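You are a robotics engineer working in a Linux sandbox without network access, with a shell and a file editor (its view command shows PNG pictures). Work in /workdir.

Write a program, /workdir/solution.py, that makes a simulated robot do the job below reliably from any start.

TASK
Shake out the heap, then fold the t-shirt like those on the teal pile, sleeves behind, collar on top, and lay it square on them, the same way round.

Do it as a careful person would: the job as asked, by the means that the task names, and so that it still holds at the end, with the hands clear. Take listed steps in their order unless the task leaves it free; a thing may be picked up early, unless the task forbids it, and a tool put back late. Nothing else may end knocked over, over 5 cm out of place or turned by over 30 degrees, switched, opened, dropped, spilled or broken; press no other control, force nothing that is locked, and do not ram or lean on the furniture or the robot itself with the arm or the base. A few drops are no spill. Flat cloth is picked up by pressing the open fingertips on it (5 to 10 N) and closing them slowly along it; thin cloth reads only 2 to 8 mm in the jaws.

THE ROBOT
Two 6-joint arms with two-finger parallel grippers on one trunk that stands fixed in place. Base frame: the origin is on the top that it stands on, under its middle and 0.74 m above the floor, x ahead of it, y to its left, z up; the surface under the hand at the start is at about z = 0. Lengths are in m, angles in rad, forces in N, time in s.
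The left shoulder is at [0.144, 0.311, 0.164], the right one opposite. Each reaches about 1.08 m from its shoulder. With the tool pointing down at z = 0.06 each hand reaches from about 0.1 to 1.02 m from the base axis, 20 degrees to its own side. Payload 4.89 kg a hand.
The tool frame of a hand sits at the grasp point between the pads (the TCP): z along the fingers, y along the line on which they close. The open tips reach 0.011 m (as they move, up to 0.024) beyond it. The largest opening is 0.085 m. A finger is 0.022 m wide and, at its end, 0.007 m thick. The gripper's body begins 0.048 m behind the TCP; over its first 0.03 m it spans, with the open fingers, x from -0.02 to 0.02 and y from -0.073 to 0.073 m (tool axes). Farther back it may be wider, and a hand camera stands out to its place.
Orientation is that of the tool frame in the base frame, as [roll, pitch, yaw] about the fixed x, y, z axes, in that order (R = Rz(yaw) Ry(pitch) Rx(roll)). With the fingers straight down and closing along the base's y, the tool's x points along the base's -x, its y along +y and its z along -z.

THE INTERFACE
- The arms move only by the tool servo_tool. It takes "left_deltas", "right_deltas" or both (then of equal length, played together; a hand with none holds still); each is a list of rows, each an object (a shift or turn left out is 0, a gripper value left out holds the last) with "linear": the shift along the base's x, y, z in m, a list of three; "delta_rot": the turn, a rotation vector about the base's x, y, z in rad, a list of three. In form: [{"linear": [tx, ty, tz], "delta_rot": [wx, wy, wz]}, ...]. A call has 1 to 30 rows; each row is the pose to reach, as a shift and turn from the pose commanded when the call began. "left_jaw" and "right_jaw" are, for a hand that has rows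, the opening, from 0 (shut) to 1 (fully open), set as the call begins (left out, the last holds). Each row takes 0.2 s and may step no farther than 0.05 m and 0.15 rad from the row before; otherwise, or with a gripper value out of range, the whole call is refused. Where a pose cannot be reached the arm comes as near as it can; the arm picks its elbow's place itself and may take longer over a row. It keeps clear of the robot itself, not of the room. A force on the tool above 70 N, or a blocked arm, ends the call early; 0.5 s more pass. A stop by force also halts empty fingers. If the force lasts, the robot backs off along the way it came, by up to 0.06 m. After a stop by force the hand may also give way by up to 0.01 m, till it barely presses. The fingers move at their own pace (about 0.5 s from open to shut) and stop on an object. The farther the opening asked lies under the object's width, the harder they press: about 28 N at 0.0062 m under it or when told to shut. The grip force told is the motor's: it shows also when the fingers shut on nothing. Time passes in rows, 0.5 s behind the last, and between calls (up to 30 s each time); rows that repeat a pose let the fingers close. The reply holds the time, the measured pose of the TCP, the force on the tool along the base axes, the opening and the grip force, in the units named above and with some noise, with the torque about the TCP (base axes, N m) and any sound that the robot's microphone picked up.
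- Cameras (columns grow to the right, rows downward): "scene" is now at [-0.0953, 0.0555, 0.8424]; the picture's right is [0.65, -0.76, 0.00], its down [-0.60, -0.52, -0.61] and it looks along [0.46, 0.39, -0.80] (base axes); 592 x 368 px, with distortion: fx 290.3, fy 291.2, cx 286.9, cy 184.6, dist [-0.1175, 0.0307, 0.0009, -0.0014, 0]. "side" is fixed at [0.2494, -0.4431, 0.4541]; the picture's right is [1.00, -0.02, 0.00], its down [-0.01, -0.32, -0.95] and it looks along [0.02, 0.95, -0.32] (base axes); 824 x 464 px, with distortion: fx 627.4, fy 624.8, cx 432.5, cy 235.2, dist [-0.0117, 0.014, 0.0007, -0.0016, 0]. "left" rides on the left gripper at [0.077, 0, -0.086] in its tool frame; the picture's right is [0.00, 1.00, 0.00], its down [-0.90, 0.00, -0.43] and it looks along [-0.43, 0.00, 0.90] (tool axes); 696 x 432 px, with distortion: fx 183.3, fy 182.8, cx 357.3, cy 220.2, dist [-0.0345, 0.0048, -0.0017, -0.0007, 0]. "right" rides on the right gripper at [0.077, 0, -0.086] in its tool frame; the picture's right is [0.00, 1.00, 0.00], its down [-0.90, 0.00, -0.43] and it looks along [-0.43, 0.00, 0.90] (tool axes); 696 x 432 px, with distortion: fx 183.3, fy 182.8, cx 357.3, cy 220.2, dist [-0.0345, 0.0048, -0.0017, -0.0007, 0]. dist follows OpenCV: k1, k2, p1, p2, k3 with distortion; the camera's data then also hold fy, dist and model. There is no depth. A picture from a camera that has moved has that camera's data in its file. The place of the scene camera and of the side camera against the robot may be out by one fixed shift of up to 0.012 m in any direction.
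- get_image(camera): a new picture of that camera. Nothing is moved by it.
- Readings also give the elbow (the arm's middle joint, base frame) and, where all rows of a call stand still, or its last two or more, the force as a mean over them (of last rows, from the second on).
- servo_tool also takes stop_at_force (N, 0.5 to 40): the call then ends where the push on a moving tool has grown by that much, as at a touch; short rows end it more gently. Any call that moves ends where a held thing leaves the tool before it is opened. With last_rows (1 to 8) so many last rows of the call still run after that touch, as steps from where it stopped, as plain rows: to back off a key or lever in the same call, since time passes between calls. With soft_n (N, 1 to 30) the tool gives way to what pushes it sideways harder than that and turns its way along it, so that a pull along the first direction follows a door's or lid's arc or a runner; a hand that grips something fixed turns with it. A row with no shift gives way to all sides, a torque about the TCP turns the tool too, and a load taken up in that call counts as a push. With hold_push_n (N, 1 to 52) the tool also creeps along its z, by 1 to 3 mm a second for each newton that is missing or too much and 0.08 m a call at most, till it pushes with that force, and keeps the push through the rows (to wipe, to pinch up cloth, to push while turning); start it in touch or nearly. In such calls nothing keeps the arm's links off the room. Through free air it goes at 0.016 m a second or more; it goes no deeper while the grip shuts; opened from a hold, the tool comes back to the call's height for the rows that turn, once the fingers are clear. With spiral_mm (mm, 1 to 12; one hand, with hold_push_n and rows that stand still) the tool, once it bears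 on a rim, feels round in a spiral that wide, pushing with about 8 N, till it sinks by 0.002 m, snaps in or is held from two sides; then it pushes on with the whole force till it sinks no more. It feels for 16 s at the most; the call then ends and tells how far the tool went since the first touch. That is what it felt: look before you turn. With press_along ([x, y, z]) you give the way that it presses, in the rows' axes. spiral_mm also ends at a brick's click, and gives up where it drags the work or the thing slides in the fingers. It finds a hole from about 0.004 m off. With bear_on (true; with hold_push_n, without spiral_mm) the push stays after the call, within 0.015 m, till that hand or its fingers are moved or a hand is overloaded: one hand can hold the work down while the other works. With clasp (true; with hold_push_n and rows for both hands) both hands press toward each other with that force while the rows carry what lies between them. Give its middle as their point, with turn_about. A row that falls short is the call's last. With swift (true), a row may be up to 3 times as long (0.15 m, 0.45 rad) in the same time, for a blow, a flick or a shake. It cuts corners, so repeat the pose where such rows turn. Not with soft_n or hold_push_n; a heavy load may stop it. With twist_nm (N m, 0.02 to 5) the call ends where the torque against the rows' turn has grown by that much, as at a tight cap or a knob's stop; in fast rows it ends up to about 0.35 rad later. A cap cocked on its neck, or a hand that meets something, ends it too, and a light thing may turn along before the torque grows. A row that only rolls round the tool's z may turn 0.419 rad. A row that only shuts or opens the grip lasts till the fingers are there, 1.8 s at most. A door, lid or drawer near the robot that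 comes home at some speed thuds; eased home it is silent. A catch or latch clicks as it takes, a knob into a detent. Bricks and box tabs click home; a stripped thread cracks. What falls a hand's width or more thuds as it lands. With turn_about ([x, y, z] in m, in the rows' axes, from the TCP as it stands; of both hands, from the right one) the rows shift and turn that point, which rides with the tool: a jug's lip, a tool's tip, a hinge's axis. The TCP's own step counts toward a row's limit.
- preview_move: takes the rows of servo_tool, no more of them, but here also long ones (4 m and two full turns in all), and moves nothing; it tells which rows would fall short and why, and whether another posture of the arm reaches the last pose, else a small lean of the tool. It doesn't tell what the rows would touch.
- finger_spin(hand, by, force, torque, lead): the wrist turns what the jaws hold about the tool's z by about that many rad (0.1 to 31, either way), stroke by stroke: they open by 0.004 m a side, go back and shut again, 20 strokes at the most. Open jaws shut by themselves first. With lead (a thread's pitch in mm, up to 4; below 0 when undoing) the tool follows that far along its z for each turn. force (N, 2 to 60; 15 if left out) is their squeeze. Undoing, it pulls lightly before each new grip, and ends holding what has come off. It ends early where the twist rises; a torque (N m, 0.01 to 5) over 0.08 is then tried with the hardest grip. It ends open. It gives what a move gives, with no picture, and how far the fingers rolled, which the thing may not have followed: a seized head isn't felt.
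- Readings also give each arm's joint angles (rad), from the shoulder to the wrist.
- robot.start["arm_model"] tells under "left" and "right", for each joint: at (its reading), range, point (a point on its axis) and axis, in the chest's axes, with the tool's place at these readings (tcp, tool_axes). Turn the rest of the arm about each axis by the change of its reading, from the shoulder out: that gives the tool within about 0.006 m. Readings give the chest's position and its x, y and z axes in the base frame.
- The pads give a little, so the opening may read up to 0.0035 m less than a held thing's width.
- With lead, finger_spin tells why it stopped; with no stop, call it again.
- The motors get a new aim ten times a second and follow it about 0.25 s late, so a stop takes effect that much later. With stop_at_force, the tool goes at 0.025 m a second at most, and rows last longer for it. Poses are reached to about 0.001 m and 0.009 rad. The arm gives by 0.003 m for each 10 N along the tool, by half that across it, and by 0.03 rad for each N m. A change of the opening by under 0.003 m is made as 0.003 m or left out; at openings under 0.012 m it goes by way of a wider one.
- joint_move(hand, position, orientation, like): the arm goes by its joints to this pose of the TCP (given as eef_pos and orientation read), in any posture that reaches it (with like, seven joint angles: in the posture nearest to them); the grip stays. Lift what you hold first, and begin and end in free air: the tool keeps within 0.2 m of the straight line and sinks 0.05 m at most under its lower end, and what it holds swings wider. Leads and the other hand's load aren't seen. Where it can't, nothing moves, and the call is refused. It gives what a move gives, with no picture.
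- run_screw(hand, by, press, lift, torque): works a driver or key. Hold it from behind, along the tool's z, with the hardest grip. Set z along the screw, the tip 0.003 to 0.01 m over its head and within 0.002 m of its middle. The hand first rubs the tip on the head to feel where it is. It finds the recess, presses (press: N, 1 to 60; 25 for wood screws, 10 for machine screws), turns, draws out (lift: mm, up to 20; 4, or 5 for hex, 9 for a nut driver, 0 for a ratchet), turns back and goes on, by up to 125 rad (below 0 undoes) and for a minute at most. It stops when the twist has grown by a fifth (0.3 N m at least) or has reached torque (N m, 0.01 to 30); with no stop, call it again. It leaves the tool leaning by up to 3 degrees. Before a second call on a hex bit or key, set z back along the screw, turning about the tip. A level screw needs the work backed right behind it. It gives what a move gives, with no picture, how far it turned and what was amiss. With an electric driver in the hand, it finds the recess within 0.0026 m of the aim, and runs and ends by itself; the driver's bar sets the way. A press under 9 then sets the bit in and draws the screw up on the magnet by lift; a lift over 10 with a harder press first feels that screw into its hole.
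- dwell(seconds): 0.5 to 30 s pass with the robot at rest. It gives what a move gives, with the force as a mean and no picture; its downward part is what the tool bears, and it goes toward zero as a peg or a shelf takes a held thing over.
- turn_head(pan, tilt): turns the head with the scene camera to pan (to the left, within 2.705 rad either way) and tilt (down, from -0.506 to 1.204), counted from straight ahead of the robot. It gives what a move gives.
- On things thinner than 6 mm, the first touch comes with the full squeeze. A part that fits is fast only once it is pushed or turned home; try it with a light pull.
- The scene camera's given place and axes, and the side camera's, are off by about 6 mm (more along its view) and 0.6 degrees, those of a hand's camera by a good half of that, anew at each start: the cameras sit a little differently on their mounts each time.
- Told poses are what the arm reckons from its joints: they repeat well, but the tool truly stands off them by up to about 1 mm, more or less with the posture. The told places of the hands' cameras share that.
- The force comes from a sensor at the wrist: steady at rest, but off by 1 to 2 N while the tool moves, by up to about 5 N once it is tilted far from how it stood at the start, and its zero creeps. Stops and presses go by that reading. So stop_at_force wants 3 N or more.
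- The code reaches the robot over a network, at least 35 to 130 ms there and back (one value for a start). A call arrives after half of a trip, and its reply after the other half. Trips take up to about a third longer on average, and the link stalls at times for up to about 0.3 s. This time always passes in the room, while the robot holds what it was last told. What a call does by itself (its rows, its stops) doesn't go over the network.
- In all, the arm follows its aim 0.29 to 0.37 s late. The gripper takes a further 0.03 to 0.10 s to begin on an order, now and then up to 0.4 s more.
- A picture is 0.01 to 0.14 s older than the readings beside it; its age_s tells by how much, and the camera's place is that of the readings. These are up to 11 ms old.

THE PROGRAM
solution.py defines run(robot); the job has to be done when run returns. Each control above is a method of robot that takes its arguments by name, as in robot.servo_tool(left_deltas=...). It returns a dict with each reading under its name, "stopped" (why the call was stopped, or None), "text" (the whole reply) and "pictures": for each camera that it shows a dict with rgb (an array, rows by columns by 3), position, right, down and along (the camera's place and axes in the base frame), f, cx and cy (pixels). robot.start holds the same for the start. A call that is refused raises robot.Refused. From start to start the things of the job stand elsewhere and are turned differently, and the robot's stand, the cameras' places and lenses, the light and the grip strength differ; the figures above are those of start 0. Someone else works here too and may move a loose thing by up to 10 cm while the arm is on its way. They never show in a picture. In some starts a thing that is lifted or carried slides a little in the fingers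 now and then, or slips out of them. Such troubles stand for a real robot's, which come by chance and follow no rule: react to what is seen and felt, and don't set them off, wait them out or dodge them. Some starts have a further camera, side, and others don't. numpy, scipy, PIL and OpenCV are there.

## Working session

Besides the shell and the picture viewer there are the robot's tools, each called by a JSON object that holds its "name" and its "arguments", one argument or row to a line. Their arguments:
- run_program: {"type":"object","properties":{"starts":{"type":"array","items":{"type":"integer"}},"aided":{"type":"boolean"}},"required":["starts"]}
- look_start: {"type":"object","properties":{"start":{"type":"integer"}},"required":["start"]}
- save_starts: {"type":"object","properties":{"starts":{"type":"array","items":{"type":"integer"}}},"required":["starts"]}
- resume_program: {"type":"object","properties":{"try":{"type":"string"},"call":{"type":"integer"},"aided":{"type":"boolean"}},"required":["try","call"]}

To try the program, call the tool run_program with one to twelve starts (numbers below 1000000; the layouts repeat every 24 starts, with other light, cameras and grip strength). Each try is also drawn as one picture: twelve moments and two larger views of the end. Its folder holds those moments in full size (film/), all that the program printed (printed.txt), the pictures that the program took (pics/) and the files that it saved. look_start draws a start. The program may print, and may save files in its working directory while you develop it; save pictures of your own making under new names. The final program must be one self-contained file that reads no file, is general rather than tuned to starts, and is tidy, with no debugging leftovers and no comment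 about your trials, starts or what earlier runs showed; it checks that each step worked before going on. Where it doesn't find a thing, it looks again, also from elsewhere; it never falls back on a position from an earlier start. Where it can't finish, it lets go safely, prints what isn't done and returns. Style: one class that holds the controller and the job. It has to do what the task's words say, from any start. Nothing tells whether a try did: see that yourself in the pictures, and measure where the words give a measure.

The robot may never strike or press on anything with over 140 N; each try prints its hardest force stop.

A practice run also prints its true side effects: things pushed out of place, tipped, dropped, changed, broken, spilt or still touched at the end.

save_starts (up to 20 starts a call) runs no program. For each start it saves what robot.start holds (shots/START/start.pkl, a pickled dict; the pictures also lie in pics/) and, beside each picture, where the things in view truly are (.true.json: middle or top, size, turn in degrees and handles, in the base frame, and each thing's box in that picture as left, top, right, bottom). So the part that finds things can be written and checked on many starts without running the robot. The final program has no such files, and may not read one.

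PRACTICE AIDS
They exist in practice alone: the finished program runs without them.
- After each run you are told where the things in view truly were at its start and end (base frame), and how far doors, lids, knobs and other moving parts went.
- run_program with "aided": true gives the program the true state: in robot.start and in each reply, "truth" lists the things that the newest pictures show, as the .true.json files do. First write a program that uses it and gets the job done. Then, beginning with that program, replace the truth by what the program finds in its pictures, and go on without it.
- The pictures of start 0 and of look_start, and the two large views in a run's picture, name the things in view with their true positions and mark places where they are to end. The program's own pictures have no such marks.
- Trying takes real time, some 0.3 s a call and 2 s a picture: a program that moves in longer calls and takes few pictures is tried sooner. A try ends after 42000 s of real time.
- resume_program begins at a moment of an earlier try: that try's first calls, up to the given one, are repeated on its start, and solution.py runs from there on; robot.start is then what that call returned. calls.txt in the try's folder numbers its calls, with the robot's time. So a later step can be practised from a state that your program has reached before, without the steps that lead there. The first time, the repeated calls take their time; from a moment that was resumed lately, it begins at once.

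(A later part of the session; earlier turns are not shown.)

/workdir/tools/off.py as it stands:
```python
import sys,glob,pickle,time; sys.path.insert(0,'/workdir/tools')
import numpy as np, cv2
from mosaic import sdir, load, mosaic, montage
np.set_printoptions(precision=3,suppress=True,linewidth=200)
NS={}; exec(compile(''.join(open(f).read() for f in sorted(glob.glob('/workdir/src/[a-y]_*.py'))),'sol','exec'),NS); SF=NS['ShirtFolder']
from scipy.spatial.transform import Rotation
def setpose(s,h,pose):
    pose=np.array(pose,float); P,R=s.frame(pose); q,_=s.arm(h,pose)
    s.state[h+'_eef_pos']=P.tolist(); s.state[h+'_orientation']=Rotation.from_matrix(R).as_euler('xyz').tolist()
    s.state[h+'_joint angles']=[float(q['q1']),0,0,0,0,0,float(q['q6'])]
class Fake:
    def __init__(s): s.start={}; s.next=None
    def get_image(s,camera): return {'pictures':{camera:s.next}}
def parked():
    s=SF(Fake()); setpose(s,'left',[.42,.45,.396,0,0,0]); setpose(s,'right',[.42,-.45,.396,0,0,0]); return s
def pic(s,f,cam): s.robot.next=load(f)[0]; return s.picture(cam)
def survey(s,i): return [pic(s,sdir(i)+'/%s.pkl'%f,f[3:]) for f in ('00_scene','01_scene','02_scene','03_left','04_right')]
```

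```bash
cd /workdir; cat src/e_job.py
```

```text
    # ---------------------------------------------------------------- the job

    def look_round(self):
        """Pictures of the whole table from the head, with the arms out of the way."""
        self.travel({hand: np.array([0.42, 0.45 * SIDE[hand], 0.4, 0, 0, 0]) for hand in HANDS})
        pictures = []
        for pan in np.array([0.9, 0, -0.9]) * np.copysign(1, self.state["head pan, tilt"][0]):
            self.call("turn_head", pan=float(pan), tilt=1.1)
            pictures.append(self.picture("scene"))
        self.call("turn_head", pan=0.0, tilt=1.05)
        return pictures

    def survey(self):
        """Finds the table and the pile; gives the rough place of the heap."""
        pictures = self.look_round()
        self.table = self.find_table(pictures)
        things = self.find_things(pictures + [self.picture(hand) for hand in HANDS])
        if len(things) < 2:
            raise RuntimeError("the heap and the pile were not both found")
        self.find_pile(things[0])
        return things[1]

    def find_pile(self, centre):
        """Measures the pile from above; the first time also its height, from two pictures."""
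        for height in (0.36, 0.46):
            hand = self.look(centre, centre + self.ring((0.08, 0.42 * height), 16), height)
            picture = self.picture(hand)
            if self.pile:
                top = self.pile["top"]
            else:
                shifted = self.pose(hand) + np.c_[self.ring((0.08,), 8)[1:], np.zeros((8, 4))]
                slack, spheres = self.slack(hand, shifted)
                slack = np.minimum(slack, self.apart(spheres, self.arm(OTHER[hand], self.pose(OTHER[hand]))[1]))
                self.play({hand: [shifted[slack.argmax()]] * 2})
                top = self.height_of(picture, self.picture(hand), centre)
            pile = self.measure_pile(picture, centre, top)
            if pile:
                self.pile = pile
                return
        if not self.pile:
            raise RuntimeError("the pile could not be made out")

    def see_shirt(self, centre, heading, size, height, z=0.004):
        """Looks down on the shirt, expected within a box of that size; again if a part is out of sight."""
        spots = np.array([(a, b) for a in np.linspace(-0.5, 0.5, 5) for b in np.linspace(-0.5, 0.5, 5) if abs(a * b) < 0.2])
        for attempt in range(3):
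            hand = self.look(centre, centre + spots * size @ self.axes(heading), height + 0.03 * attempt, 0.15)
            shape = self.outline(self.picture(hand), centre, max(size) / 2 + 0.15, z)
            if not shape:
                things = [thing for thing in self.find_things(self.look_round()) if self.to_box(thing, self.pile) > 0]
                centre = things[0] if things else centre
            elif shape["cut"] > 0.06 and not attempt:
                box = self.box_round(shape["points"])
                centre, heading, size = box["centre"], box["heading"], box["size"] + 0.08
            else:
                return shape
        raise RuntimeError("the shirt was not found")

    def take(self, plan, shape):
        """Pinches the cloth as a plan begins."""
        cost, paths = plan
        if cost > 80:
            raise RuntimeError("the cloth lies out of the hands' reach")
        middle, busy = shape["points"].mean(0), [hand for hand, path in paths.items() if path[1, 2] < 0.1]
        self.travel({hand: path[0] for hand, path in paths.items()}, dict.fromkeys(busy, 0.7))
        self.paths, self.busy = paths, busy
        self.pinch({hand: paths[hand][1] for hand in busy},
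                   {hand: self.unit(self.angle(middle - paths[hand][1, :2])) for hand in busy})

    def shake_out(self, shape, place):
        """Takes the heap by its cuffs, shakes it open and lays it down; gives where."""
        plan, spread = self.spreading_place(self.find_cuffs(shape), place)
        self.take(plan, shape)
        hang = -1 - len(LAY_BY_CUFFS)
        self.carry(2, hang)
        self.draw_taut(hang - 1)
        jerk = np.r_[0.04 * self.unit(spread[1]), -0.06, 0, 0, 0]
        self.play({hand: [path[hang] + k * jerk for k in (1, 1, 0, 0) * 3 + (0, 0)] for hand, path in self.paths.items()},
                  step=0.1, swift=True)
        self.carry(hang + 1, -2)
        self.release()
        return spread

    def turn_over(self, shape, outward, place):
        """Takes the shirt by its hem and lays it flat on its other face."""
        for _ in range(2):
            points = np.array([self.outermost(shape, outward + sign * np.pi / 4) for sign in (1, -1)])
            outward = self.angle(points[0] - points[1]) - np.pi / 2
        self.take(self.plan_hem(points, outward, place), shape)
        self.carry(2, -2)
        self.release()

    def spread_out(self, heap, place):
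        """Shakes and turns the shirt until it lies flat on its front; gives its outline and its hem's heading."""
        shape, expected = self.see_shirt(heap, 0.0, (0.32, 0.32), 0.42), 0.0
        for _ in range(5):
            heading, likeness = self.find_hem(shape, expected)
            if likeness < 0.87:
                centre, heading = self.shake_out(shape, place)
                shape, expected = self.see_shirt(centre, heading, (0.42, 0.48), 0.46), heading + np.pi
            elif shape["print"] > 0.0007 or np.ptp(shape["points"] @ self.unit(heading)) < 0.38:
                self.turn_over(shape, heading, place)
                shape, expected = self.see_shirt(*place, (0.5, 0.56), 0.5), place[1]
            else:
                return shape, heading
        raise RuntimeError("the shirt could not be laid flat")

    def fold_sides(self, shape, heading):
        """Folds both sides with their sleeves over the back; gives the strip's middle and heading."""
        middle, heading, _ = self.centre_line(shape, heading)
        widths = self.pile["size"][1] + np.array([0.008, -0.02])
        for sign in (1, -1):
            if sign < 0:
                shape = self.see_shirt(middle - 0.06 * self.unit(heading + np.pi / 2), heading, (0.48, 0.42), 0.46)
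            points = np.array([self.outermost(shape, heading + sign * (np.pi / 2 + 0.25), 0.017),
                               self.outermost(shape, heading + sign * np.pi / 4)])
            stations = (points - middle) @ self.unit(heading)
            line = DRAG + widths - (widths / 2 if sign > 0 else self.fold_edge(shape, middle, heading, stations))
            self.take(self.plan_side(points, middle, heading, sign, line), shape)
            self.carry(2, -2)
            self.release()
        return middle, heading

    def halve(self, middle, heading):
        """Folds the collar end over onto the hem; gives the packet's middle and heading."""
        shape = self.see_shirt(middle, heading, (0.5, 0.26), 0.44, 0.008)
        strip = self.box_round(shape["points"], heading)
        points, ahead, length = self.find_shoulders(shape, strip), self.unit(strip["heading"]), self.pile["size"][0]
        neck = strip["centre"] - strip["size"][0] / 2 * ahead
        self.take(self.plan_halve(points, strip["heading"], 2 * (length - (points[0] - neck) @ ahead) + 0.017), shape)
        self.carry(2, -2)
        self.release()
        return neck + 1.5 * length * ahead, strip["heading"]

    def stack(self, middle, heading):
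        """Lays the packet on the pile, collar over collar."""
        self.find_pile(self.pile["centre"])
        shape = self.see_shirt(middle, heading, (0.3, 0.26), 0.38, 0.015)
        fold, heading, length, width = self.measure_packet(shape, heading)
        self.take(self.plan_stack(fold, heading, width), shape)
        hang = -2 - len(LAY_BY_FOLD)
        self.carry(2, hang + 1)
        self.call("dwell", seconds=0.5)
        self.carry(hang + 1, -2)
        self.release(0.45)

    def check(self):
        centre = self.pile["centre"]
        self.picture(self.look(centre, centre + self.ring((0.08, 0.16), 8), 0.38))

    def do_job(self):
        try:
            heap = self.survey()
            self.stack(*self.halve(*self.fold_sides(*self.spread_out(heap, self.folding_place()))))
            self.check()
        except (RuntimeError, self.robot.Refused) as trouble:
            self.let_go()
            print("Not done:", trouble)


def run(robot):
    ShirtFolder(robot).do_job()
```

{"name": "run_program", "arguments": {
  "starts": [2,7,11,12,17,20,0,4,3,13,16,5]
}}

```text
start 2: the program ran to its end; ended at 180 s after 103 calls; force stops 0; side effects: none; picture: runs/023_start2/film.png
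truly, at the start (base frame, m): snowflake t-shirt middle [0.294, 0.233, 0.032], its own corners (two of the hem, then the upper outer ends) [[0.22, 0.261, 0.001], [0.29, 0.239, 0.001], [0.3, 0.123, 0.001], [0.275, 0.326, 0.001]], the middle of its top edge [0.362, 0.179, 0.005], 21% lying open; mailer leaflet middle [0.619, 0.88, 0.113], turned -90.0 degrees
truly, at the end (base frame, m): snowflake t-shirt middle [0.114, -0.21, 0.057], its own corners (two of the hem, then the upper outer ends) [[0.233, -0.19, 0.044], [0.139, -0.266, 0.051], [0.129, -0.221, 0.068], [0.202, -0.109, 0.004]], the middle of its top edge [0.185, -0.247, 0.052], 29% lying open; folded teal t-shirt middle [0.11, -0.21, 0.031], turned -97.0 degrees; folded teal t-shirt middle [0.117, -0.216, 0.01], turned -99.0 degrees

start 7: the program ran to its end; ended at 214 s after 106 calls; force stops 0; side effects: none; picture: runs/023_start7/film.png
truly, at the start (base frame, m): snowflake t-shirt middle [0.233, 0.229, 0.032], its own corners (two of the hem, then the upper outer ends) [[0.155, 0.245, 0.001], [0.228, 0.234, 0.001], [0.256, 0.121, 0.001], [0.199, 0.318, 0.001]], the middle of its top edge [0.309, 0.186, 0.005], 21% lying open
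truly, at the end (base frame, m): snowflake t-shirt middle [-0.031, -0.196, 0.054], its own corners (two of the hem, then the upper outer ends) [[0.039, -0.109, 0.046], [0.045, -0.199, 0.057], [-0.042, -0.285, 0.047], [0.03, -0.16, 0.05]], the middle of its top edge [0.085, -0.172, 0.043], 31% lying open

start 11: the program ran to its end; ended at 194 s after 106 calls; force stops 0; side effects: none; picture: runs/023_start11/film.png
truly, at the start (base frame, m): snowflake t-shirt middle [0.319, 0.317, 0.032], its own corners (two of the hem, then the upper outer ends) [[0.242, 0.296, 0.001], [0.312, 0.319, 0.001], [0.387, 0.23, 0.001], [0.25, 0.381, 0.001]], the middle of its top edge [0.406, 0.311, 0.005], 20% lying open
truly, at the end (base frame, m): snowflake t-shirt middle [0.107, -0.187, 0.051], its own corners (two of the hem, then the upper outer ends) [[0.127, -0.091, 0.041], [0.179, -0.236, 0.051], [0.19, -0.213, 0.053], [0.14, -0.085, 0.053]], the middle of its top edge [0.228, -0.183, 0.043], 34% lying open; folded teal t-shirt middle [0.121, -0.182, 0.031], turned -87.0 degrees; folded teal t-shirt middle [0.13, -0.178, 0.01], turned -89.0 degrees

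start 12: the program ran to its end; ended at 181 s after 102 calls; force stops 0; side effects: none; picture: runs/023_start12/film.png
truly, at the start (base frame, m): snowflake t-shirt middle [0.321, 0.225, 0.032], its own corners (two of the hem, then the upper outer ends) [[0.242, 0.224, 0.001], [0.315, 0.229, 0.001], [0.366, 0.124, 0.001], [0.27, 0.305, 0.001]], the middle of its top edge [0.404, 0.198, 0.005], 21% lying open
truly, at the end (base frame, m): snowflake t-shirt middle [0.099, -0.185, 0.06], its own corners (two of the hem, then the upper outer ends) [[0.226, -0.117, 0.036], [0.03, -0.233, 0.06], [0.207, -0.25, 0.045], [0.041, -0.212, 0.053]], the middle of its top edge [0.197, -0.12, 0.065], 25% lying open; folded teal t-shirt middle [0.108, -0.187, 0.031], turned -77.0 degrees; folded teal t-shirt middle [0.116, -0.178, 0.01], turned -79.0 degrees

start 17: the program ran to its end; ended at 216 s after 107 calls; force stops 0; side effects: none; picture: runs/023_start17/film.png
truly, at the start (base frame, m): snowflake t-shirt middle [0.28, 0.212, 0.032], its own corners (two of the hem, then the upper outer ends) [[0.203, 0.23, 0.001], [0.275, 0.217, 0.001], [0.3, 0.104, 0.001], [0.249, 0.301, 0.001]], the middle of its top edge [0.355, 0.166, 0.005], 21% lying open
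truly, at the end (base frame, m): snowflake t-shirt middle [0.088, -0.201, 0.053], its own corners (two of the hem, then the upper outer ends) [[0.16, -0.165, 0.052], [0.164, -0.253, 0.058], [0.117, -0.238, 0.059], [0.107, -0.167, 0.059]], the middle of its top edge [0.205, -0.208, 0.043], 33% lying open; folded teal t-shirt middle [0.1, -0.201, 0.031], turned -90.0 degrees

start 20: the program ran to its end; ended at 177 s after 105 calls; force stops 0; side effects: none; picture: runs/023_start20/film.png
truly, at the start (base frame, m): snowflake t-shirt middle [0.339, 0.298, 0.032], its own corners (two of the hem, then the upper outer ends) [[0.26, 0.29, 0.001], [0.333, 0.301, 0.001], [0.393, 0.201, 0.001], [0.281, 0.372, 0.001]], the middle of its top edge [0.424, 0.278, 0.005], 21% lying open; mailer leaflet middle [0.618, 0.88, 0.113], turned -90.0 degrees
truly, at the end (base frame, m): snowflake t-shirt middle [0.11, -0.201, 0.052], its own corners (two of the hem, then the upper outer ends) [[0.225, -0.104, 0.011], [0.178, -0.281, 0.049], [0.138, -0.243, 0.055], [0.16, -0.208, 0.053]], the middle of its top edge [0.193, -0.269, 0.045], 32% lying open; folded teal t-shirt middle [0.125, -0.197, 0.031], turned -115.0 degrees; folded teal t-shirt middle [0.13, -0.194, 0.01], turned -116.0 degrees

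start 0: the program ran to its end; ended at 178 s after 98 calls; force stops 0; side effects: none; picture: runs/023_start0/film.png
truly, at the start (base frame, m): snowflake t-shirt middle [0.263, 0.258, 0.032], its own corners (two of the hem, then the upper outer ends) [[0.184, 0.251, 0.001], [0.256, 0.262, 0.001], [0.316, 0.162, 0.001], [0.205, 0.333, 0.001]], the middle of its top edge [0.347, 0.239, 0.005], 21% lying open; mailer leaflet middle [0.569, 0.83, 0.113], turned -90.0 degrees
truly, at the end (base frame, m): snowflake t-shirt middle [0.04, -0.207, 0.064], its own corners (two of the hem, then the upper outer ends) [[0.135, -0.27, 0.075], [-0.05, -0.203, 0.063], [0.139, -0.198, 0.083], [0.104, -0.237, 0.062]], the middle of its top edge [0.123, -0.103, 0.041], 24% lying open; folded teal t-shirt middle [0.036, -0.206, 0.031], turned -94.0 degrees; folded teal t-shirt middle [0.043, -0.209, 0.01], turned -95.0 degrees

start 4: the program ran to its end; ended at 188 s after 105 calls; force stops 0; side effects: none; picture: runs/023_start4/film.png
truly, at the start (base frame, m): snowflake t-shirt middle [0.305, 0.615, 0.032], its own corners (two of the hem, then the upper outer ends) [[0.234, 0.579, 0.001], [0.297, 0.615, 0.001], [0.39, 0.544, 0.001], [0.224, 0.663, 0.001]], the middle of its top edge [0.391, 0.628, 0.005], 21% lying open
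truly, at the end (base frame, m): snowflake t-shirt middle [0.086, 0.203, 0.061], its own corners (two of the hem, then the upper outer ends) [[0.164, 0.25, 0.046], [0.124, 0.166, 0.066], [0.133, 0.243, 0.065], [0.17, 0.259, 0.056]], the middle of its top edge [0.19, 0.154, 0.048], 26% lying open; folded teal t-shirt middle [0.077, 0.202, 0.031], turned -96.0 degrees; folded teal t-shirt middle [0.084, 0.198, 0.01], turned -98.0 degrees

start 3: the program ran to its end; ended at 215 s after 103 calls; force stops 0; side effects: none; picture: runs/023_start3/film.png
truly, at the start (base frame, m): snowflake t-shirt middle [0.278, -0.302, 0.032], its own corners (two of the hem, then the upper outer ends) [[0.353, -0.33, 0.001], [0.283, -0.308, 0.001], [0.273, -0.192, 0.001], [0.297, -0.395, 0.001]], the middle of its top edge [0.211, -0.247, 0.005], 20% lying open; folded teal t-shirt middle [0.386, 0.198, 0.031], turned 81.0 degrees; folded teal t-shirt middle [0.379, 0.205, 0.01], turned 80.0 degrees
truly, at the end (base frame, m): snowflake t-shirt middle [0.407, 0.217, 0.052], its own corners (two of the hem, then the upper outer ends) [[0.305, 0.143, 0.05], [0.337, 0.275, 0.051], [0.364, 0.25, 0.055], [0.379, 0.207, 0.053]], the middle of its top edge [0.289, 0.244, 0.043], 31% lying open; folded teal t-shirt middle [0.389, 0.197, 0.031], turned 81.0 degrees; folded teal t-shirt middle [0.383, 0.204, 0.01], turned 80.0 degrees

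start 13: the program ran to its end; ended at 184 s after 101 calls; force stops 0; side effects: none; picture: runs/023_start13/film.png
truly, at the start (base frame, m): snowflake t-shirt middle [0.231, -0.241, 0.032], its own corners (two of the hem, then the upper outer ends) [[0.305, -0.271, 0.001], [0.236, -0.247, 0.001], [0.228, -0.131, 0.001], [0.249, -0.334, 0.001]], the middle of its top edge [0.165, -0.185, 0.005], 21% lying open; folded teal t-shirt middle [0.416, 0.19, 0.031], turned 87.0 degrees; folded teal t-shirt middle [0.408, 0.192, 0.01], turned 85.0 degrees
truly, at the end (base frame, m): snowflake t-shirt middle [0.429, 0.183, 0.06], its own corners (two of the hem, then the upper outer ends) [[0.336, 0.153, 0.057], [0.353, 0.199, 0.065], [0.439, 0.185, 0.06], [0.389, 0.182, 0.079]], the middle of its top edge [0.331, 0.193, 0.047], 24% lying open; folded teal t-shirt middle [0.416, 0.19, 0.031], turned 87.0 degrees; folded teal t-shirt middle [0.408, 0.192, 0.01], turned 85.0 degrees

start 16: the program ran to its end; ended at 215 s after 103 calls; force stops 0; side effects: none; picture: runs/023_start16/film.png
truly, at the start (base frame, m): snowflake t-shirt middle [0.252, -0.312, 0.032], its own corners (two of the hem, then the upper outer ends) [[0.328, -0.289, 0.001], [0.26, -0.314, 0.001], [0.181, -0.228, 0.001], [0.324, -0.374, 0.001]], the middle of its top edge [0.165, -0.309, 0.005], 20% lying open; folded teal t-shirt middle [0.377, 0.182, 0.031], turned 75.0 degrees; folded teal t-shirt middle [0.371, 0.185, 0.01], turned 74.0 degrees
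truly, at the end (base frame, m): snowflake t-shirt middle [0.404, 0.178, 0.053], its own corners (two of the hem, then the upper outer ends) [[0.292, 0.112, 0.055], [0.33, 0.27, 0.046], [0.379, 0.204, 0.046], [0.337, 0.136, 0.055]], the middle of its top edge [0.296, 0.22, 0.043], 32% lying open; folded teal t-shirt middle [0.377, 0.182, 0.031], turned 75.0 degrees; folded teal t-shirt middle [0.371, 0.185, 0.01], turned 74.0 degrees

start 5: the program ran to its end; ended at 210 s after 103 calls; force stops 0; side effects: none; picture: runs/023_start5/film.png
truly, at the start (base frame, m): snowflake t-shirt middle [0.477, -0.385, 0.032], its own corners (two of the hem, then the upper outer ends) [[0.529, -0.324, 0.002], [0.484, -0.382, 0.001], [0.372, -0.351, 0.001], [0.571, -0.399, 0.001]], the middle of its top edge [0.402, -0.429, 0.005], 21% lying open; folded teal t-shirt middle [0.327, 0.027, 0.031], turned 124.0 degrees; folded teal t-shirt middle [0.319, 0.026, 0.01], turned 123.0 degrees
truly, at the end (base frame, m): snowflake t-shirt middle [0.329, 0.02, 0.054], its own corners (two of the hem, then the upper outer ends) [[0.296, -0.058, 0.048], [0.267, -0.006, 0.051], [0.248, 0.087, 0.033], [0.342, -0.011, 0.052]], the middle of its top edge [0.239, -0.056, 0.029], 32% lying open; folded teal t-shirt middle [0.333, 0.03, 0.031], turned 124.0 degrees; folded teal t-shirt middle [0.325, 0.029, 0.01], turned 123.0 degrees
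```

```bash
cd /workdir; grep -h -E "FAIL|PACKET|BOX|FLAT|VARIANT" runs/023_start*/log.txt | cut -c1-200 | head -70; R=0.2 Z=0.045 SKIP=1 tools/py tools/v.py 023 all 400 4 check_look
```

```text
VARIANT {'carry': 'one', 'roll': 0.15, 'arc': 0.8}
FLAT (array([0.4  , 0.114]), np.float64(0.6758425723951312), np.float64(0.3690727741428692))
BOX halve {'centre': array([0.401, 0.112]), 'heading': np.float64(0.6254851270551961), 'size': array([0.461, 0.208])}
BOX stack {'centre': array([ 0.036, -0.207]), 'heading': np.float64(1.508377556639783), 'size': array([0.185, 0.223])}
BOX stack {'centre': array([ 0.036, -0.207]), 'heading': np.float64(-0.06241877015511353), 'size': array([0.223, 0.185])}
PACKET (array([0.425, 0.158]), np.float64(0.2953589145487198), np.float64(0.19726498564462275), np.float64(0.2250690259193594))
VARIANT {'carry': 'across', 'roll': 0.15, 'arc': 0.8}
BOX spread_out {'centre': array([0.378, 0.048]), 'heading': np.float64(0.32175053946722293), 'size': array([0.442, 0.445])}
FLAT (array([0.392, 0.054]), np.float64(-1.1666621436800735), np.float64(0.4365527127435585))
BOX halve {'centre': array([0.403, 0.056]), 'heading': np.float64(-1.165904627835517), 'size': array([0.444, 0.204])}
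BOX stack {'centre': array([ 0.123, -0.18 ]), 'heading': np.float64(0.06241881176700571), 'size': array([0.222, 0.186])}
BOX stack {'centre': array([ 0.123, -0.18 ]), 'heading': np.float64(0.0624188117670057), 'size': array([0.222, 0.186])}
PACKET (array([0.409, 0.014]), np.float64(-1.1058994286673276), np.float64(0.18632948784138983), np.float64(0.20563600469336174))
VARIANT {'carry': 'one', 'roll': 0.3, 'arc': 0.8}
FLAT (array([0.447, 0.153]), np.float64(1.041822534328728), np.float64(0.45748396777888545))
BOX halve {'centre': array([0.463, 0.135]), 'heading': np.float64(1.0244363788870448), 'size': array([0.46 , 0.207])}
BOX stack {'centre': array([ 0.11 , -0.186]), 'heading': np.float64(0.24497867926188402), 'size': array([0.221, 0.185])}
BOX stack {'centre': array([ 0.11 , -0.186]), 'heading': np.float64(0.24497867926188407), 'size': array([0.221, 0.185])}
PACKET (array([0.481, 0.152]), np.float64(1.086144001964812), np.float64(0.22247305429600017), np.float64(0.20493232645529258))
VARIANT {'carry': 'one', 'roll': 0.3, 'arc': 0.55}
FLAT (array([ 0.303, -0.109]), np.float64(2.6494505332046794), np.float64(0.42503275488148334))
BOX halve {'centre': array([ 0.288, -0.115]), 'heading': np.float64(2.643476001986781), 'size': array([0.433, 0.196])}
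BOX stack {'centre': array([0.42 , 0.188]), 'heading': np.float64(1.5208379547480457), 'size': array([0.185, 0.223])}
BOX stack {'centre': array([0.42 , 0.188]), 'heading': np.float64(3.0916342815429423), 'size': array([0.223, 0.185])}
BOX stack {'centre': array([ 0.147, -0.047]), 'heading': np.float64(1.0951010281463436), 'size': array([0.2  , 0.194])}
PACKET (array([ 0.228, -0.092]), np.float64(2.5932157549958057), np.float64(0.19077513468426774), np.float64(0.19555506173788187))
VARIANT {'carry': 'across', 'roll': 0.15, 'arc': 0.8}
FLAT (array([ 0.307, -0.148]), np.float64(2.609028261624376), np.float64(0.442810382272547))
BOX halve {'centre': array([ 0.298, -0.147]), 'heading': np.float64(2.6260436818604225), 'size': array([0.448, 0.198])}
BOX stack {'centre': array([0.379, 0.188]), 'heading': np.float64(1.3258177307567967), 'size': array([0.186, 0.222])}
BOX stack {'centre': array([0.379, 0.188]), 'heading': np.float64(2.896614057551693), 'size': array([0.222, 0.186])}
PACKET (array([ 0.263, -0.121]), np.float64(2.6500167982719516), np.float64(0.21281022613509984), np.float64(0.20608439841221937))
VARIANT {'carry': 'along', 'roll': 0.15, 'arc': 0.55}
BOX spread_out {'centre': array([0.41, 0.12]), 'heading': np.float64(1.0007558833691965), 'size': array([0.446, 0.42 ])}
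FLAT (array([0.414, 0.112]), np.float64(1.0679090734260026), np.float64(0.4371480838724242))
BOX halve {'centre': array([0.425, 0.125]), 'heading': np.float64(1.0022717546616695), 'size': array([0.437, 0.215])}
BOX stack {'centre': array([ 0.104, -0.208]), 'heading': np.float64(1.5707963267948966), 'size': array([0.182, 0.222])}
BOX stack {'centre': array([ 0.104, -0.208]), 'heading': np.float64(1.942890293094024e-16), 'size': array([0.222, 0.182])}
PACKET (array([0.457, 0.168]), np.float64(1.0760195589864843), np.float64(0.18600882114341422), np.float64(0.20829939510992626))
VARIANT {'carry': 'one', 'roll': 0.15, 'arc': 0.55}
BOX spread_out {'centre': array([0.377, 0.011]), 'heading': np.float64(0.39060706879392604), 'size': array([0.447, 0.441])}
FLAT (array([0.39 , 0.017]), np.float64(-1.1661016581612993), np.float64(0.4363221161837742))
BOX halve {'centre': array([0.398, 0.007]), 'heading': np.float64(-1.1659045612564898), 'size': array([0.435, 0.199])}
BOX stack {'centre': array([ 0.113, -0.207]), 'heading': np.float64(1.4464413512741916), 'size': array([0.186, 0.222])}
BOX stack {'centre': array([ 0.113, -0.207]), 'heading': np.float64(-0.12435497552070499), 'size': array([0.222, 0.186])}
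PACKET (array([ 0.416, -0.039]), np.float64(-1.1882310641853708), np.float64(0.18221914826415797), np.float64(0.20084757890137744))
VARIANT {'carry': 'across', 'roll': 0.3, 'arc': 0.55}
BOX spread_out {'centre': array([0.399, 0.002]), 'heading': np.float64(0.4048917988279203), 'size': array([0.482, 0.446])}
FLAT (array([0.396, 0.   ]), np.float64(-1.176767982592918), np.float64(0.44086599716842645))
BOX halve {'centre': array([ 0.401, -0.002]), 'heading': np.float64(-1.190289995514882), 'size': array([0.442, 0.19 ])}
BOX stack {'centre': array([ 0.121, -0.199]), 'heading': np.float64(1.138388714294764), 'size': array([0.187, 0.223])}
BOX stack {'centre': array([ 0.121, -0.199]), 'heading': np.float64(-0.43240761250013277), 'size': array([0.223, 0.187])}
PACKET (array([ 0.411, -0.04 ]), np.float64(-1.1258889709447557), np.float64(0.22276221352749878), np.float64(0.1901333466946067))
VARIANT {'carry': 'along', 'roll': 0.15, 'arc': 0.55}
FLAT (array([ 0.291, -0.197]), np.float64(2.617278463518717), np.float64(0.431986639132515))
BOX halve {'centre': array([ 0.286, -0.199]), 'heading': np.float64(2.627141237124671), 'size': array([0.434, 0.203])}
BOX stack {'centre': array([0.394, 0.202]), 'heading': np.float64(1.4288992423318942), 'size': array([0.186, 0.222])}
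BOX stack {'centre': array([0.394, 0.202]), 'heading': np.float64(2.999695569126791), 'size': array([0.222, 0.186])}
PACKET (array([ 0.247, -0.171]), np.float64(2.709694963728686), np.float64(0.1841756843946486), np.float64(0.2068528194928795))
VARIANT {'carry': 'one', 'roll': 0.3, 'arc': 0.8}
BOX spread_out {'centre': array([ 0.389, -0.12 ]), 'heading': np.float64(0.635026700608732), 'size': array([0.471, 0.438])}
FLAT (array([ 0.396, -0.118]), np.float64(-0.9246581794276294), np.float64(0.4276484648961229))
BOX halve {'centre': array([ 0.405, -0.118]), 'heading': np.float64(-0.9355206206242423), 'size': array([0.439, 0.181])}
BOX stack {'centre': array([0.077, 0.202]), 'heading': np.float64(1.4601391871829597), 'size': array([0.185, 0.222])}
BOX stack {'centre': array([0.077, 0.202]), 'heading': np.float64(-0.11065713961193693), 'size': array([0.222, 0.185])}
PACKET (array([ 0.428, -0.152]), np.float64(-0.9585635838504505), np.float64(0.2135911923457522), np.float64(0.18385133536907797))
VARIANT {'carry': 'along', 'roll': 0.3, 'arc': 0.8}
FLAT (array([ 0.481, -0.295]), np.float64(-2.876362350483155), np.float64(0.4397281880967445))
BOX halve {'centre': array([ 0.459, -0.283]), 'heading': np.float64(-2.8059541285119707), 'size': array([0.437, 0.197])}
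BOX stack {'centre': array([0.326, 0.024]), 'heading': np.float64(0.5984186219483938), 'size': array([0.222, 0.186])}
```

View /workdir/view/a.png

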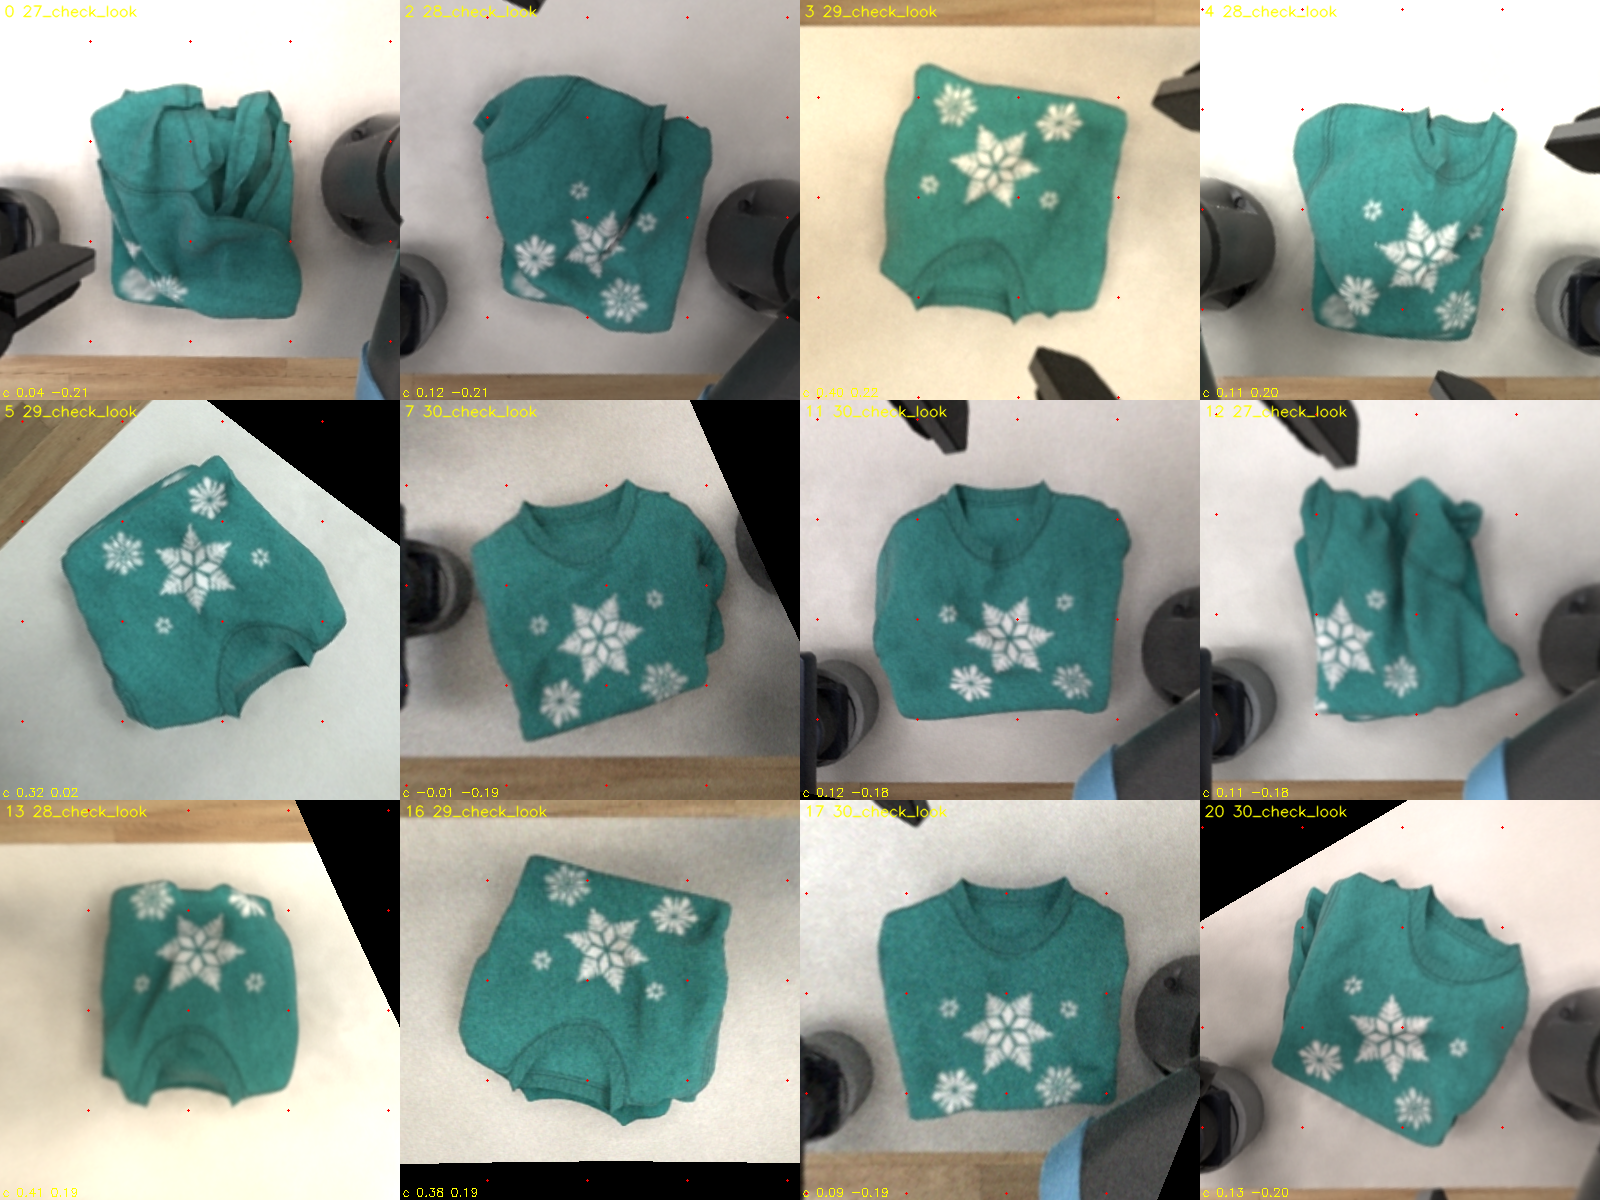

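```bash
cd /workdir; cat tools/v.py; cat tools/sides.py; ls runs/023_start17/; cat tools/mk.sh
```

```text
"""v.py run starts width cols spec... ; spec = glob prefix (after NN_), optional #k for kth match; look pictures drawn as plan views (prefix r: raw)"""
from off import *
import os
s=parked()
def view(f,W,mode):
    p=load(f)[0]
    if mode=='r' or 'screens' not in p or 'scene' in f:
        im=p['rgb'][...,::-1]
        if mode=='c':
            h,w=im.shape[:2]; im=im[int(h*.25):int(h*.9),int(w*.25):int(w*.75)]
        return np.clip(im*1.3,0,255).astype('u1')
    eye=p['position']; c=eye[:2]+p['along'][:2]*0
    g,col,seen=s.plan_view(p,c,0.6,0.004,0.01); t=s.teal(col,seen); b=s.blobs(g,t,0.005)
    if b: c=min((g[x].mean(0) for x in b[:2]),key=lambda q:np.linalg.norm(q-c))
    R=float(os.environ.get('R',0.32)); g,col,seen=s.plan_view(p,c,R,float(os.environ.get('Z',0.004)),2*R/W)
    im=np.ascontiguousarray(np.clip(col*float(os.environ.get('G',1.5)),0,255).astype('u1')[::-1,::-1,::-1])
    px=lambda q:(int((c[1]+R-q[1])*W/2/R),int((c[0]+R-q[0])*W/2/R))
    for x in np.arange(-.3,1,.1):
        for y in np.arange(-.9,1,.1): cv2.circle(im,px((x,y)),1,(0,0,255),-1)
    cv2.putText(im,'c %.2f %.2f'%tuple(c),(2,W-4),0,0.4,(0,255,255))
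    for k,q in p.get('marks',[]): cv2.drawMarker(im,px(q),(0,255,255) if k else (255,0,255),0,8)
    return im
run,starts,W,C=sys.argv[1],sys.argv[2],int(sys.argv[3]),int(sys.argv[4]); ims=[];lab=[]
ds=sorted(glob.glob('/workdir/runs/'+run+'*'),key=lambda d:int(d.split('start')[1]))
if starts!='all': ds=[d for n in starts.split(',') for d in ds if d.split('start')[1]==n]
for d in ds:
    for sp in sys.argv[5:]:
        mode,sp=sp.split(':') if ':' in sp else ('t',sp); sp,k=sp.split('#') if '#' in sp else (sp,'0')
        fs=sorted(glob.glob(d+'/[0-9][0-9]_'+sp+'*.pkl'))
        for f in (fs if k=='*' else fs[int(k):][:1] or [None]):
            if f is None and os.environ.get('SKIP'): continue
            ims.append(view(f,W,mode) if f else np.zeros((10,W,3),'u1')); lab.append(d.split('start')[1]+' '+(os.path.basename(f)[:-4] if f else ''))
cv2.imwrite('/workdir/view/'+os.environ.get('O','a')+'.png',montage(ims,C,W,lab))
"""sides.py run: outlines flat / after fold 1 / after fold 2 in the flat shirt's frame, collar up"""
from off import *
import re,os
s=parked(); ims=[];lab=[]; K=900
for d in sorted(glob.glob('/workdir/runs/'+sys.argv[1]+'*'),key=lambda d:int(d.split('start')[1])):
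    t=open(d+'/log.txt').read(); m=re.findall(r'FLAT \(array\(\[ *(\S+) *, *(\S+) *\]\), np.float64\((\S+)\), np.float64\((\S+)\)\)',t)
    if not m: continue
    x,y,h,Ln=map(float,m[-1]); ax=s.axes(h); neck=np.array([x,y])-Ln/2*s.unit(h); s.table=[(np.array([1.,0]),9,False)]
    g=lambda n:sorted(glob.glob(d+'/[0-9][0-9]_'+n+'.pkl'))
    fs=[f[-1] for f in (g('spread_out_look'),g('fold_sides_look'),g('halve_look') or g('stack_look'),g('halve_look') and g('stack_look')) if f]
    im=np.zeros((520,520,3),'u1'); px=lambda P:np.round(np.c_[260+K*((P-neck)@ax.T)[:,1],40+K*((P-neck)@ax.T)[:,0]]).astype('i4')
    for v in (-.095,0,.095): cv2.line(im,(int(260+K*v),0),(int(260+K*v),520),(70,70,70))
    for v in (0,.235): cv2.line(im,(0,int(40+K*v)),(520,int(40+K*v)),(70,70,70))
    o=d.split('start')[1]
    for f,col in zip(fs,((255,255,255),(0,255,255),(0,0,255),(0,255,0))):
        p=load(f)[0]; s.pile=p['pile']; sh=s.outline(p,np.array([x,y]),0.42,0.006)
        if not sh: continue
        for q in px(sh['points'][sh['depth']<0.002]): cv2.circle(im,tuple(map(int,q)),1,col,-1)
        for k,q in p.get('marks',[]): cv2.drawMarker(im,tuple(map(int,px(q[None])[0])),col,1 if k else 0,12,2)
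        loc=(sh['points']-neck)@ax.T
        if col==(0,0,255): o+=' '+' '.join('%4.0f/%4.0f'%tuple(1000*np.percentile(loc[abs(loc[:,0]-st)<0.004,1],(100,0))) for st in (.06,.12,.18,.24,.32,.37))
    print(o); ims.append(im); lab.append(d.split('start')[1])
cv2.imwrite('/workdir/view/a.png',montage(ims,4 if len(ims)>9 else 3,480,lab))
00_survey_scene.pkl
01_survey_scene.pkl
02_survey_scene.pkl
03_survey_look.pkl
04_survey_look.pkl
05_survey_look.pkl
06_survey_look.pkl
07_spread_out_look.pkl
08_spread_out_look.pkl
09_spread_out_look.pkl
10_spread_out_look.pkl
11_fold_sides_look.pkl
12_halve_look.pkl
13_halve_downsi.pkl
14_halve_downle.pkl
15_halve_downri.pkl
16_stack_look.pkl
17_stack_look.pkl
18_stack_gripsi.pkl
19_stack_griple.pkl
20_stack_gripri.pkl
21_stack_hangsi.pkl
22_stack_hangsc.pkl
23_stack_hangle.pkl
24_stack_hangri.pkl
25_stack_midsi.pkl
26_stack_midsc.pkl
27_stack_downsi.pkl
28_stack_downle.pkl
29_stack_downri.pkl
30_check_look.pkl
calls.txt
film
film.png
log.txt
pics
printed.txt
solution.py
export OMP_NUM_THREADS=1 OPENBLAS_NUM_THREADS=1; cd /workdir
a=(); b=(); i=0; for s in "$@"; do if ((i++%2)); then a+=($s); else b+=($s); fi; done
tools/py tools/mock.py ${a[@]} & tools/py tools/mock.py ${b[@]}; wait
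for s in "$@"; do echo == $s $(grep -E "PLACE" /tmp/mock_start$s/log.txt | sed 's/np.float64//;s/array//')  $(grep -E "PLAN [a-z]" /tmp/mock_start$s/log.txt | awk '{print $4}');  grep -E "NEG|FAIL" /tmp/mock_start$s/log.txt | cut -c1-200; done
```

```bash
cd /workdir; R=0.2 Z=0.015 SKIP=1 tools/py tools/v.py 023 all 400 4 'stack_look#-1'
```

```text
(no output)
```

View /workdir/view/a.png

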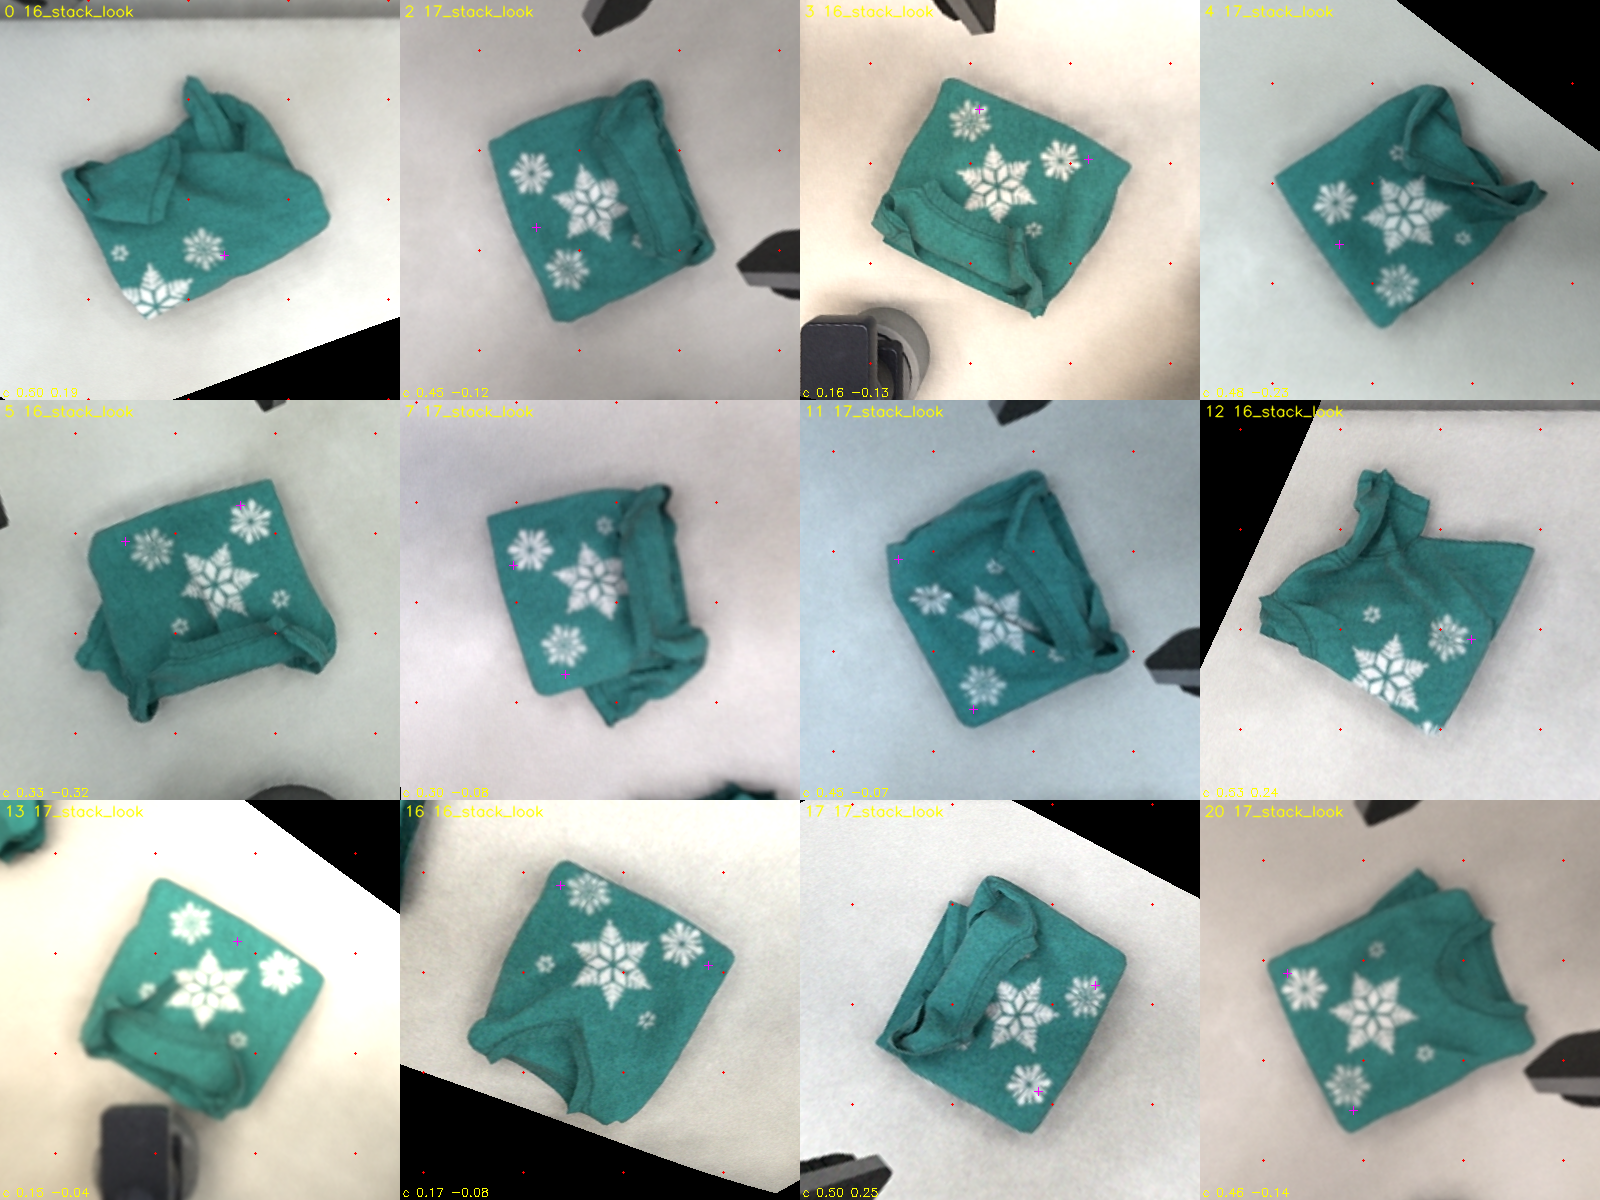

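```bash
cd /workdir; tools/py tools/sides.py 023; cp view/a.png view/b.png; R=0.33 SKIP=1 tools/py tools/v.py 023 0,12,5,17,7,20 330 5 'spread_out_look#-3' 'spread_out_look#-2' 'spread_out_look#-1' 'fold_sides_look#-1' 'halve_look#-1'; grep -E "HEM|PLAN [a-z]|PINCH|STEP" runs/023_start0/log.txt runs/023_start12/log.txt | cut -c1-170
```

```text
0  103/ -33   98/-102   95/-105   96/-105   92/-105   64/ -90
2   99/ -92   98/ -95   95/ -94   93/ -93   90/ -92   89/ -90
3   98/ -97  103/ -97  100/ -95  105/ -94  105/ -89   99/ -85
4   97/ -77   96/ -81   93/ -82   92/ -82   92/ -82   88/ -81
5   65/-123   70/-122   77/-116   79/-109   84/-101   88/ -94
7   96/ -83   95/ -94   94/ -86   95/ -84   95/ -79   91/ -73
11  104/ -90  109/ -90  108/ -89  105/ -88   96/ -84  100/ -81
12   81/-118   81/ -97   80/-110   78/-126   70/ -71   60/ -19
13  104/ -76  108/ -83  106/ -80  104/ -79  101/ -78   98/ -74
16   96/ -96  100/ -97   97/ -94   98/ -91   96/ -86   94/ -84
17  112/ -99  111/ -99  105/ -97  102/ -95   98/ -90   94/ -80
20   98/ -88   99/ -89   96/ -88   95/ -88   93/ -83   90/ -79
runs/023_start0/log.txt:STEP survey 0.0 ()
runs/023_start0/log.txt:STEP spread_out 14.8 (array([0.265, 0.249]), (array([0.38, 0.04]), np.float64(0.9162978572970184)))
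runs/023_start0/log.txt:HEM [0.578 0.602] print 0.0001 cut 0.00 area 0.029 length 0.171
runs/023_start0/log.txt:STEP shake_out 22.8 
runs/023_start0/log.txt:PLAN shake_out cost 1.2 apart 0.027
runs/023_start0/log.txt:PINCH shake_out [0.0059, 0.0047]
runs/023_start0/log.txt:HEM [2.218 0.916] print 0.0021 cut 0.00 area 0.082 length 0.389
runs/023_start0/log.txt:STEP turn_over 52.0 
runs/023_start0/log.txt:PLAN turn_over cost 2.8 apart 0.026
runs/023_start0/log.txt:PINCH turn_over [0.0081, 0.0053]
runs/023_start0/log.txt:HEM [0.738 0.899] print 0.0001 cut 0.06 area 0.116 length 0.446
runs/023_start0/log.txt:STEP fold_sides 82.6 
runs/023_start0/log.txt:PLAN fold_sides cost 0.1 apart 0.013
runs/023_start0/log.txt:PINCH fold_sides [0.0071, 0.0037]
runs/023_start0/log.txt:PLAN fold_sides cost 1.2 apart 0.032
runs/023_start0/log.txt:PINCH fold_sides [0.0037, 0.0047]
runs/023_start0/log.txt:STEP halve 126.8 (array([0.4  , 0.114]), np.float64(0.6758425723951312))
runs/023_start0/log.txt:PLAN halve cost 7.0 apart 0.007
runs/023_start0/log.txt:PINCH halve [0.0037, 0.0019]
runs/023_start0/log.txt:STEP stack 148.9 (array([0.486, 0.173]), np.float64(0.6254851270551961))
runs/023_start0/log.txt:PLAN stack cost 0.5 apart 0.111
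runs/023_start0/log.txt:PINCH stack [0.0087]
runs/023_start0/log.txt:STEP check 176.6 ()
runs/023_start12/log.txt:STEP survey 0.0 ()
runs/023_start12/log.txt:STEP spread_out 15.0 (array([0.326, 0.222]), (array([0.38, 0.14]), np.float64(0.6544984694978693)))
runs/023_start12/log.txt:HEM [0.498 0.619] print 0.0001 cut 0.00 area 0.030 length 0.171
runs/023_start12/log.txt:STEP shake_out 20.8 
runs/023_start12/log.txt:PLAN shake_out cost 0.4 apart 0.063
runs/023_start12/log.txt:PINCH shake_out [0.0071, 0.0067]
runs/023_start12/log.txt:HEM [-2.542  0.992] print 0.0022 cut 0.00 area 0.100 length 0.326
runs/023_start12/log.txt:STEP turn_over 57.2 
runs/023_start12/log.txt:PLAN turn_over cost 0.2 apart 0.072
runs/023_start12/log.txt:PINCH turn_over [0.0063, 0.0067]
runs/023_start12/log.txt:HEM [0.218 0.92 ] print 0.0001 cut 0.00 area 0.126 length 0.395
runs/023_start12/log.txt:STEP fold_sides 88.4 
runs/023_start12/log.txt:PLAN fold_sides cost 2.0 apart 0.010
runs/023_start12/log.txt:PINCH fold_sides [0.0032, 0.0044]
runs/023_start12/log.txt:PLAN fold_sides cost 0.0 apart 0.170
runs/023_start12/log.txt:PINCH fold_sides [0.0063, 0.0076]
runs/023_start12/log.txt:STEP halve 128.9 (array([0.447, 0.153]), np.float64(1.041822534328728))
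runs/023_start12/log.txt:PLAN halve cost 2.9 apart 0.039
runs/023_start12/log.txt:PINCH halve [0.0027, 0.0032]
runs/023_start12/log.txt:STEP stack 147.9 (array([0.515, 0.22 ]), np.float64(1.0244363788870448))
runs/023_start12/log.txt:PLAN stack cost 0.4 apart 0.054
runs/023_start12/log.txt:PINCH stack [0.0111]
runs/023_start12/log.txt:STEP check 178.4 ()
```

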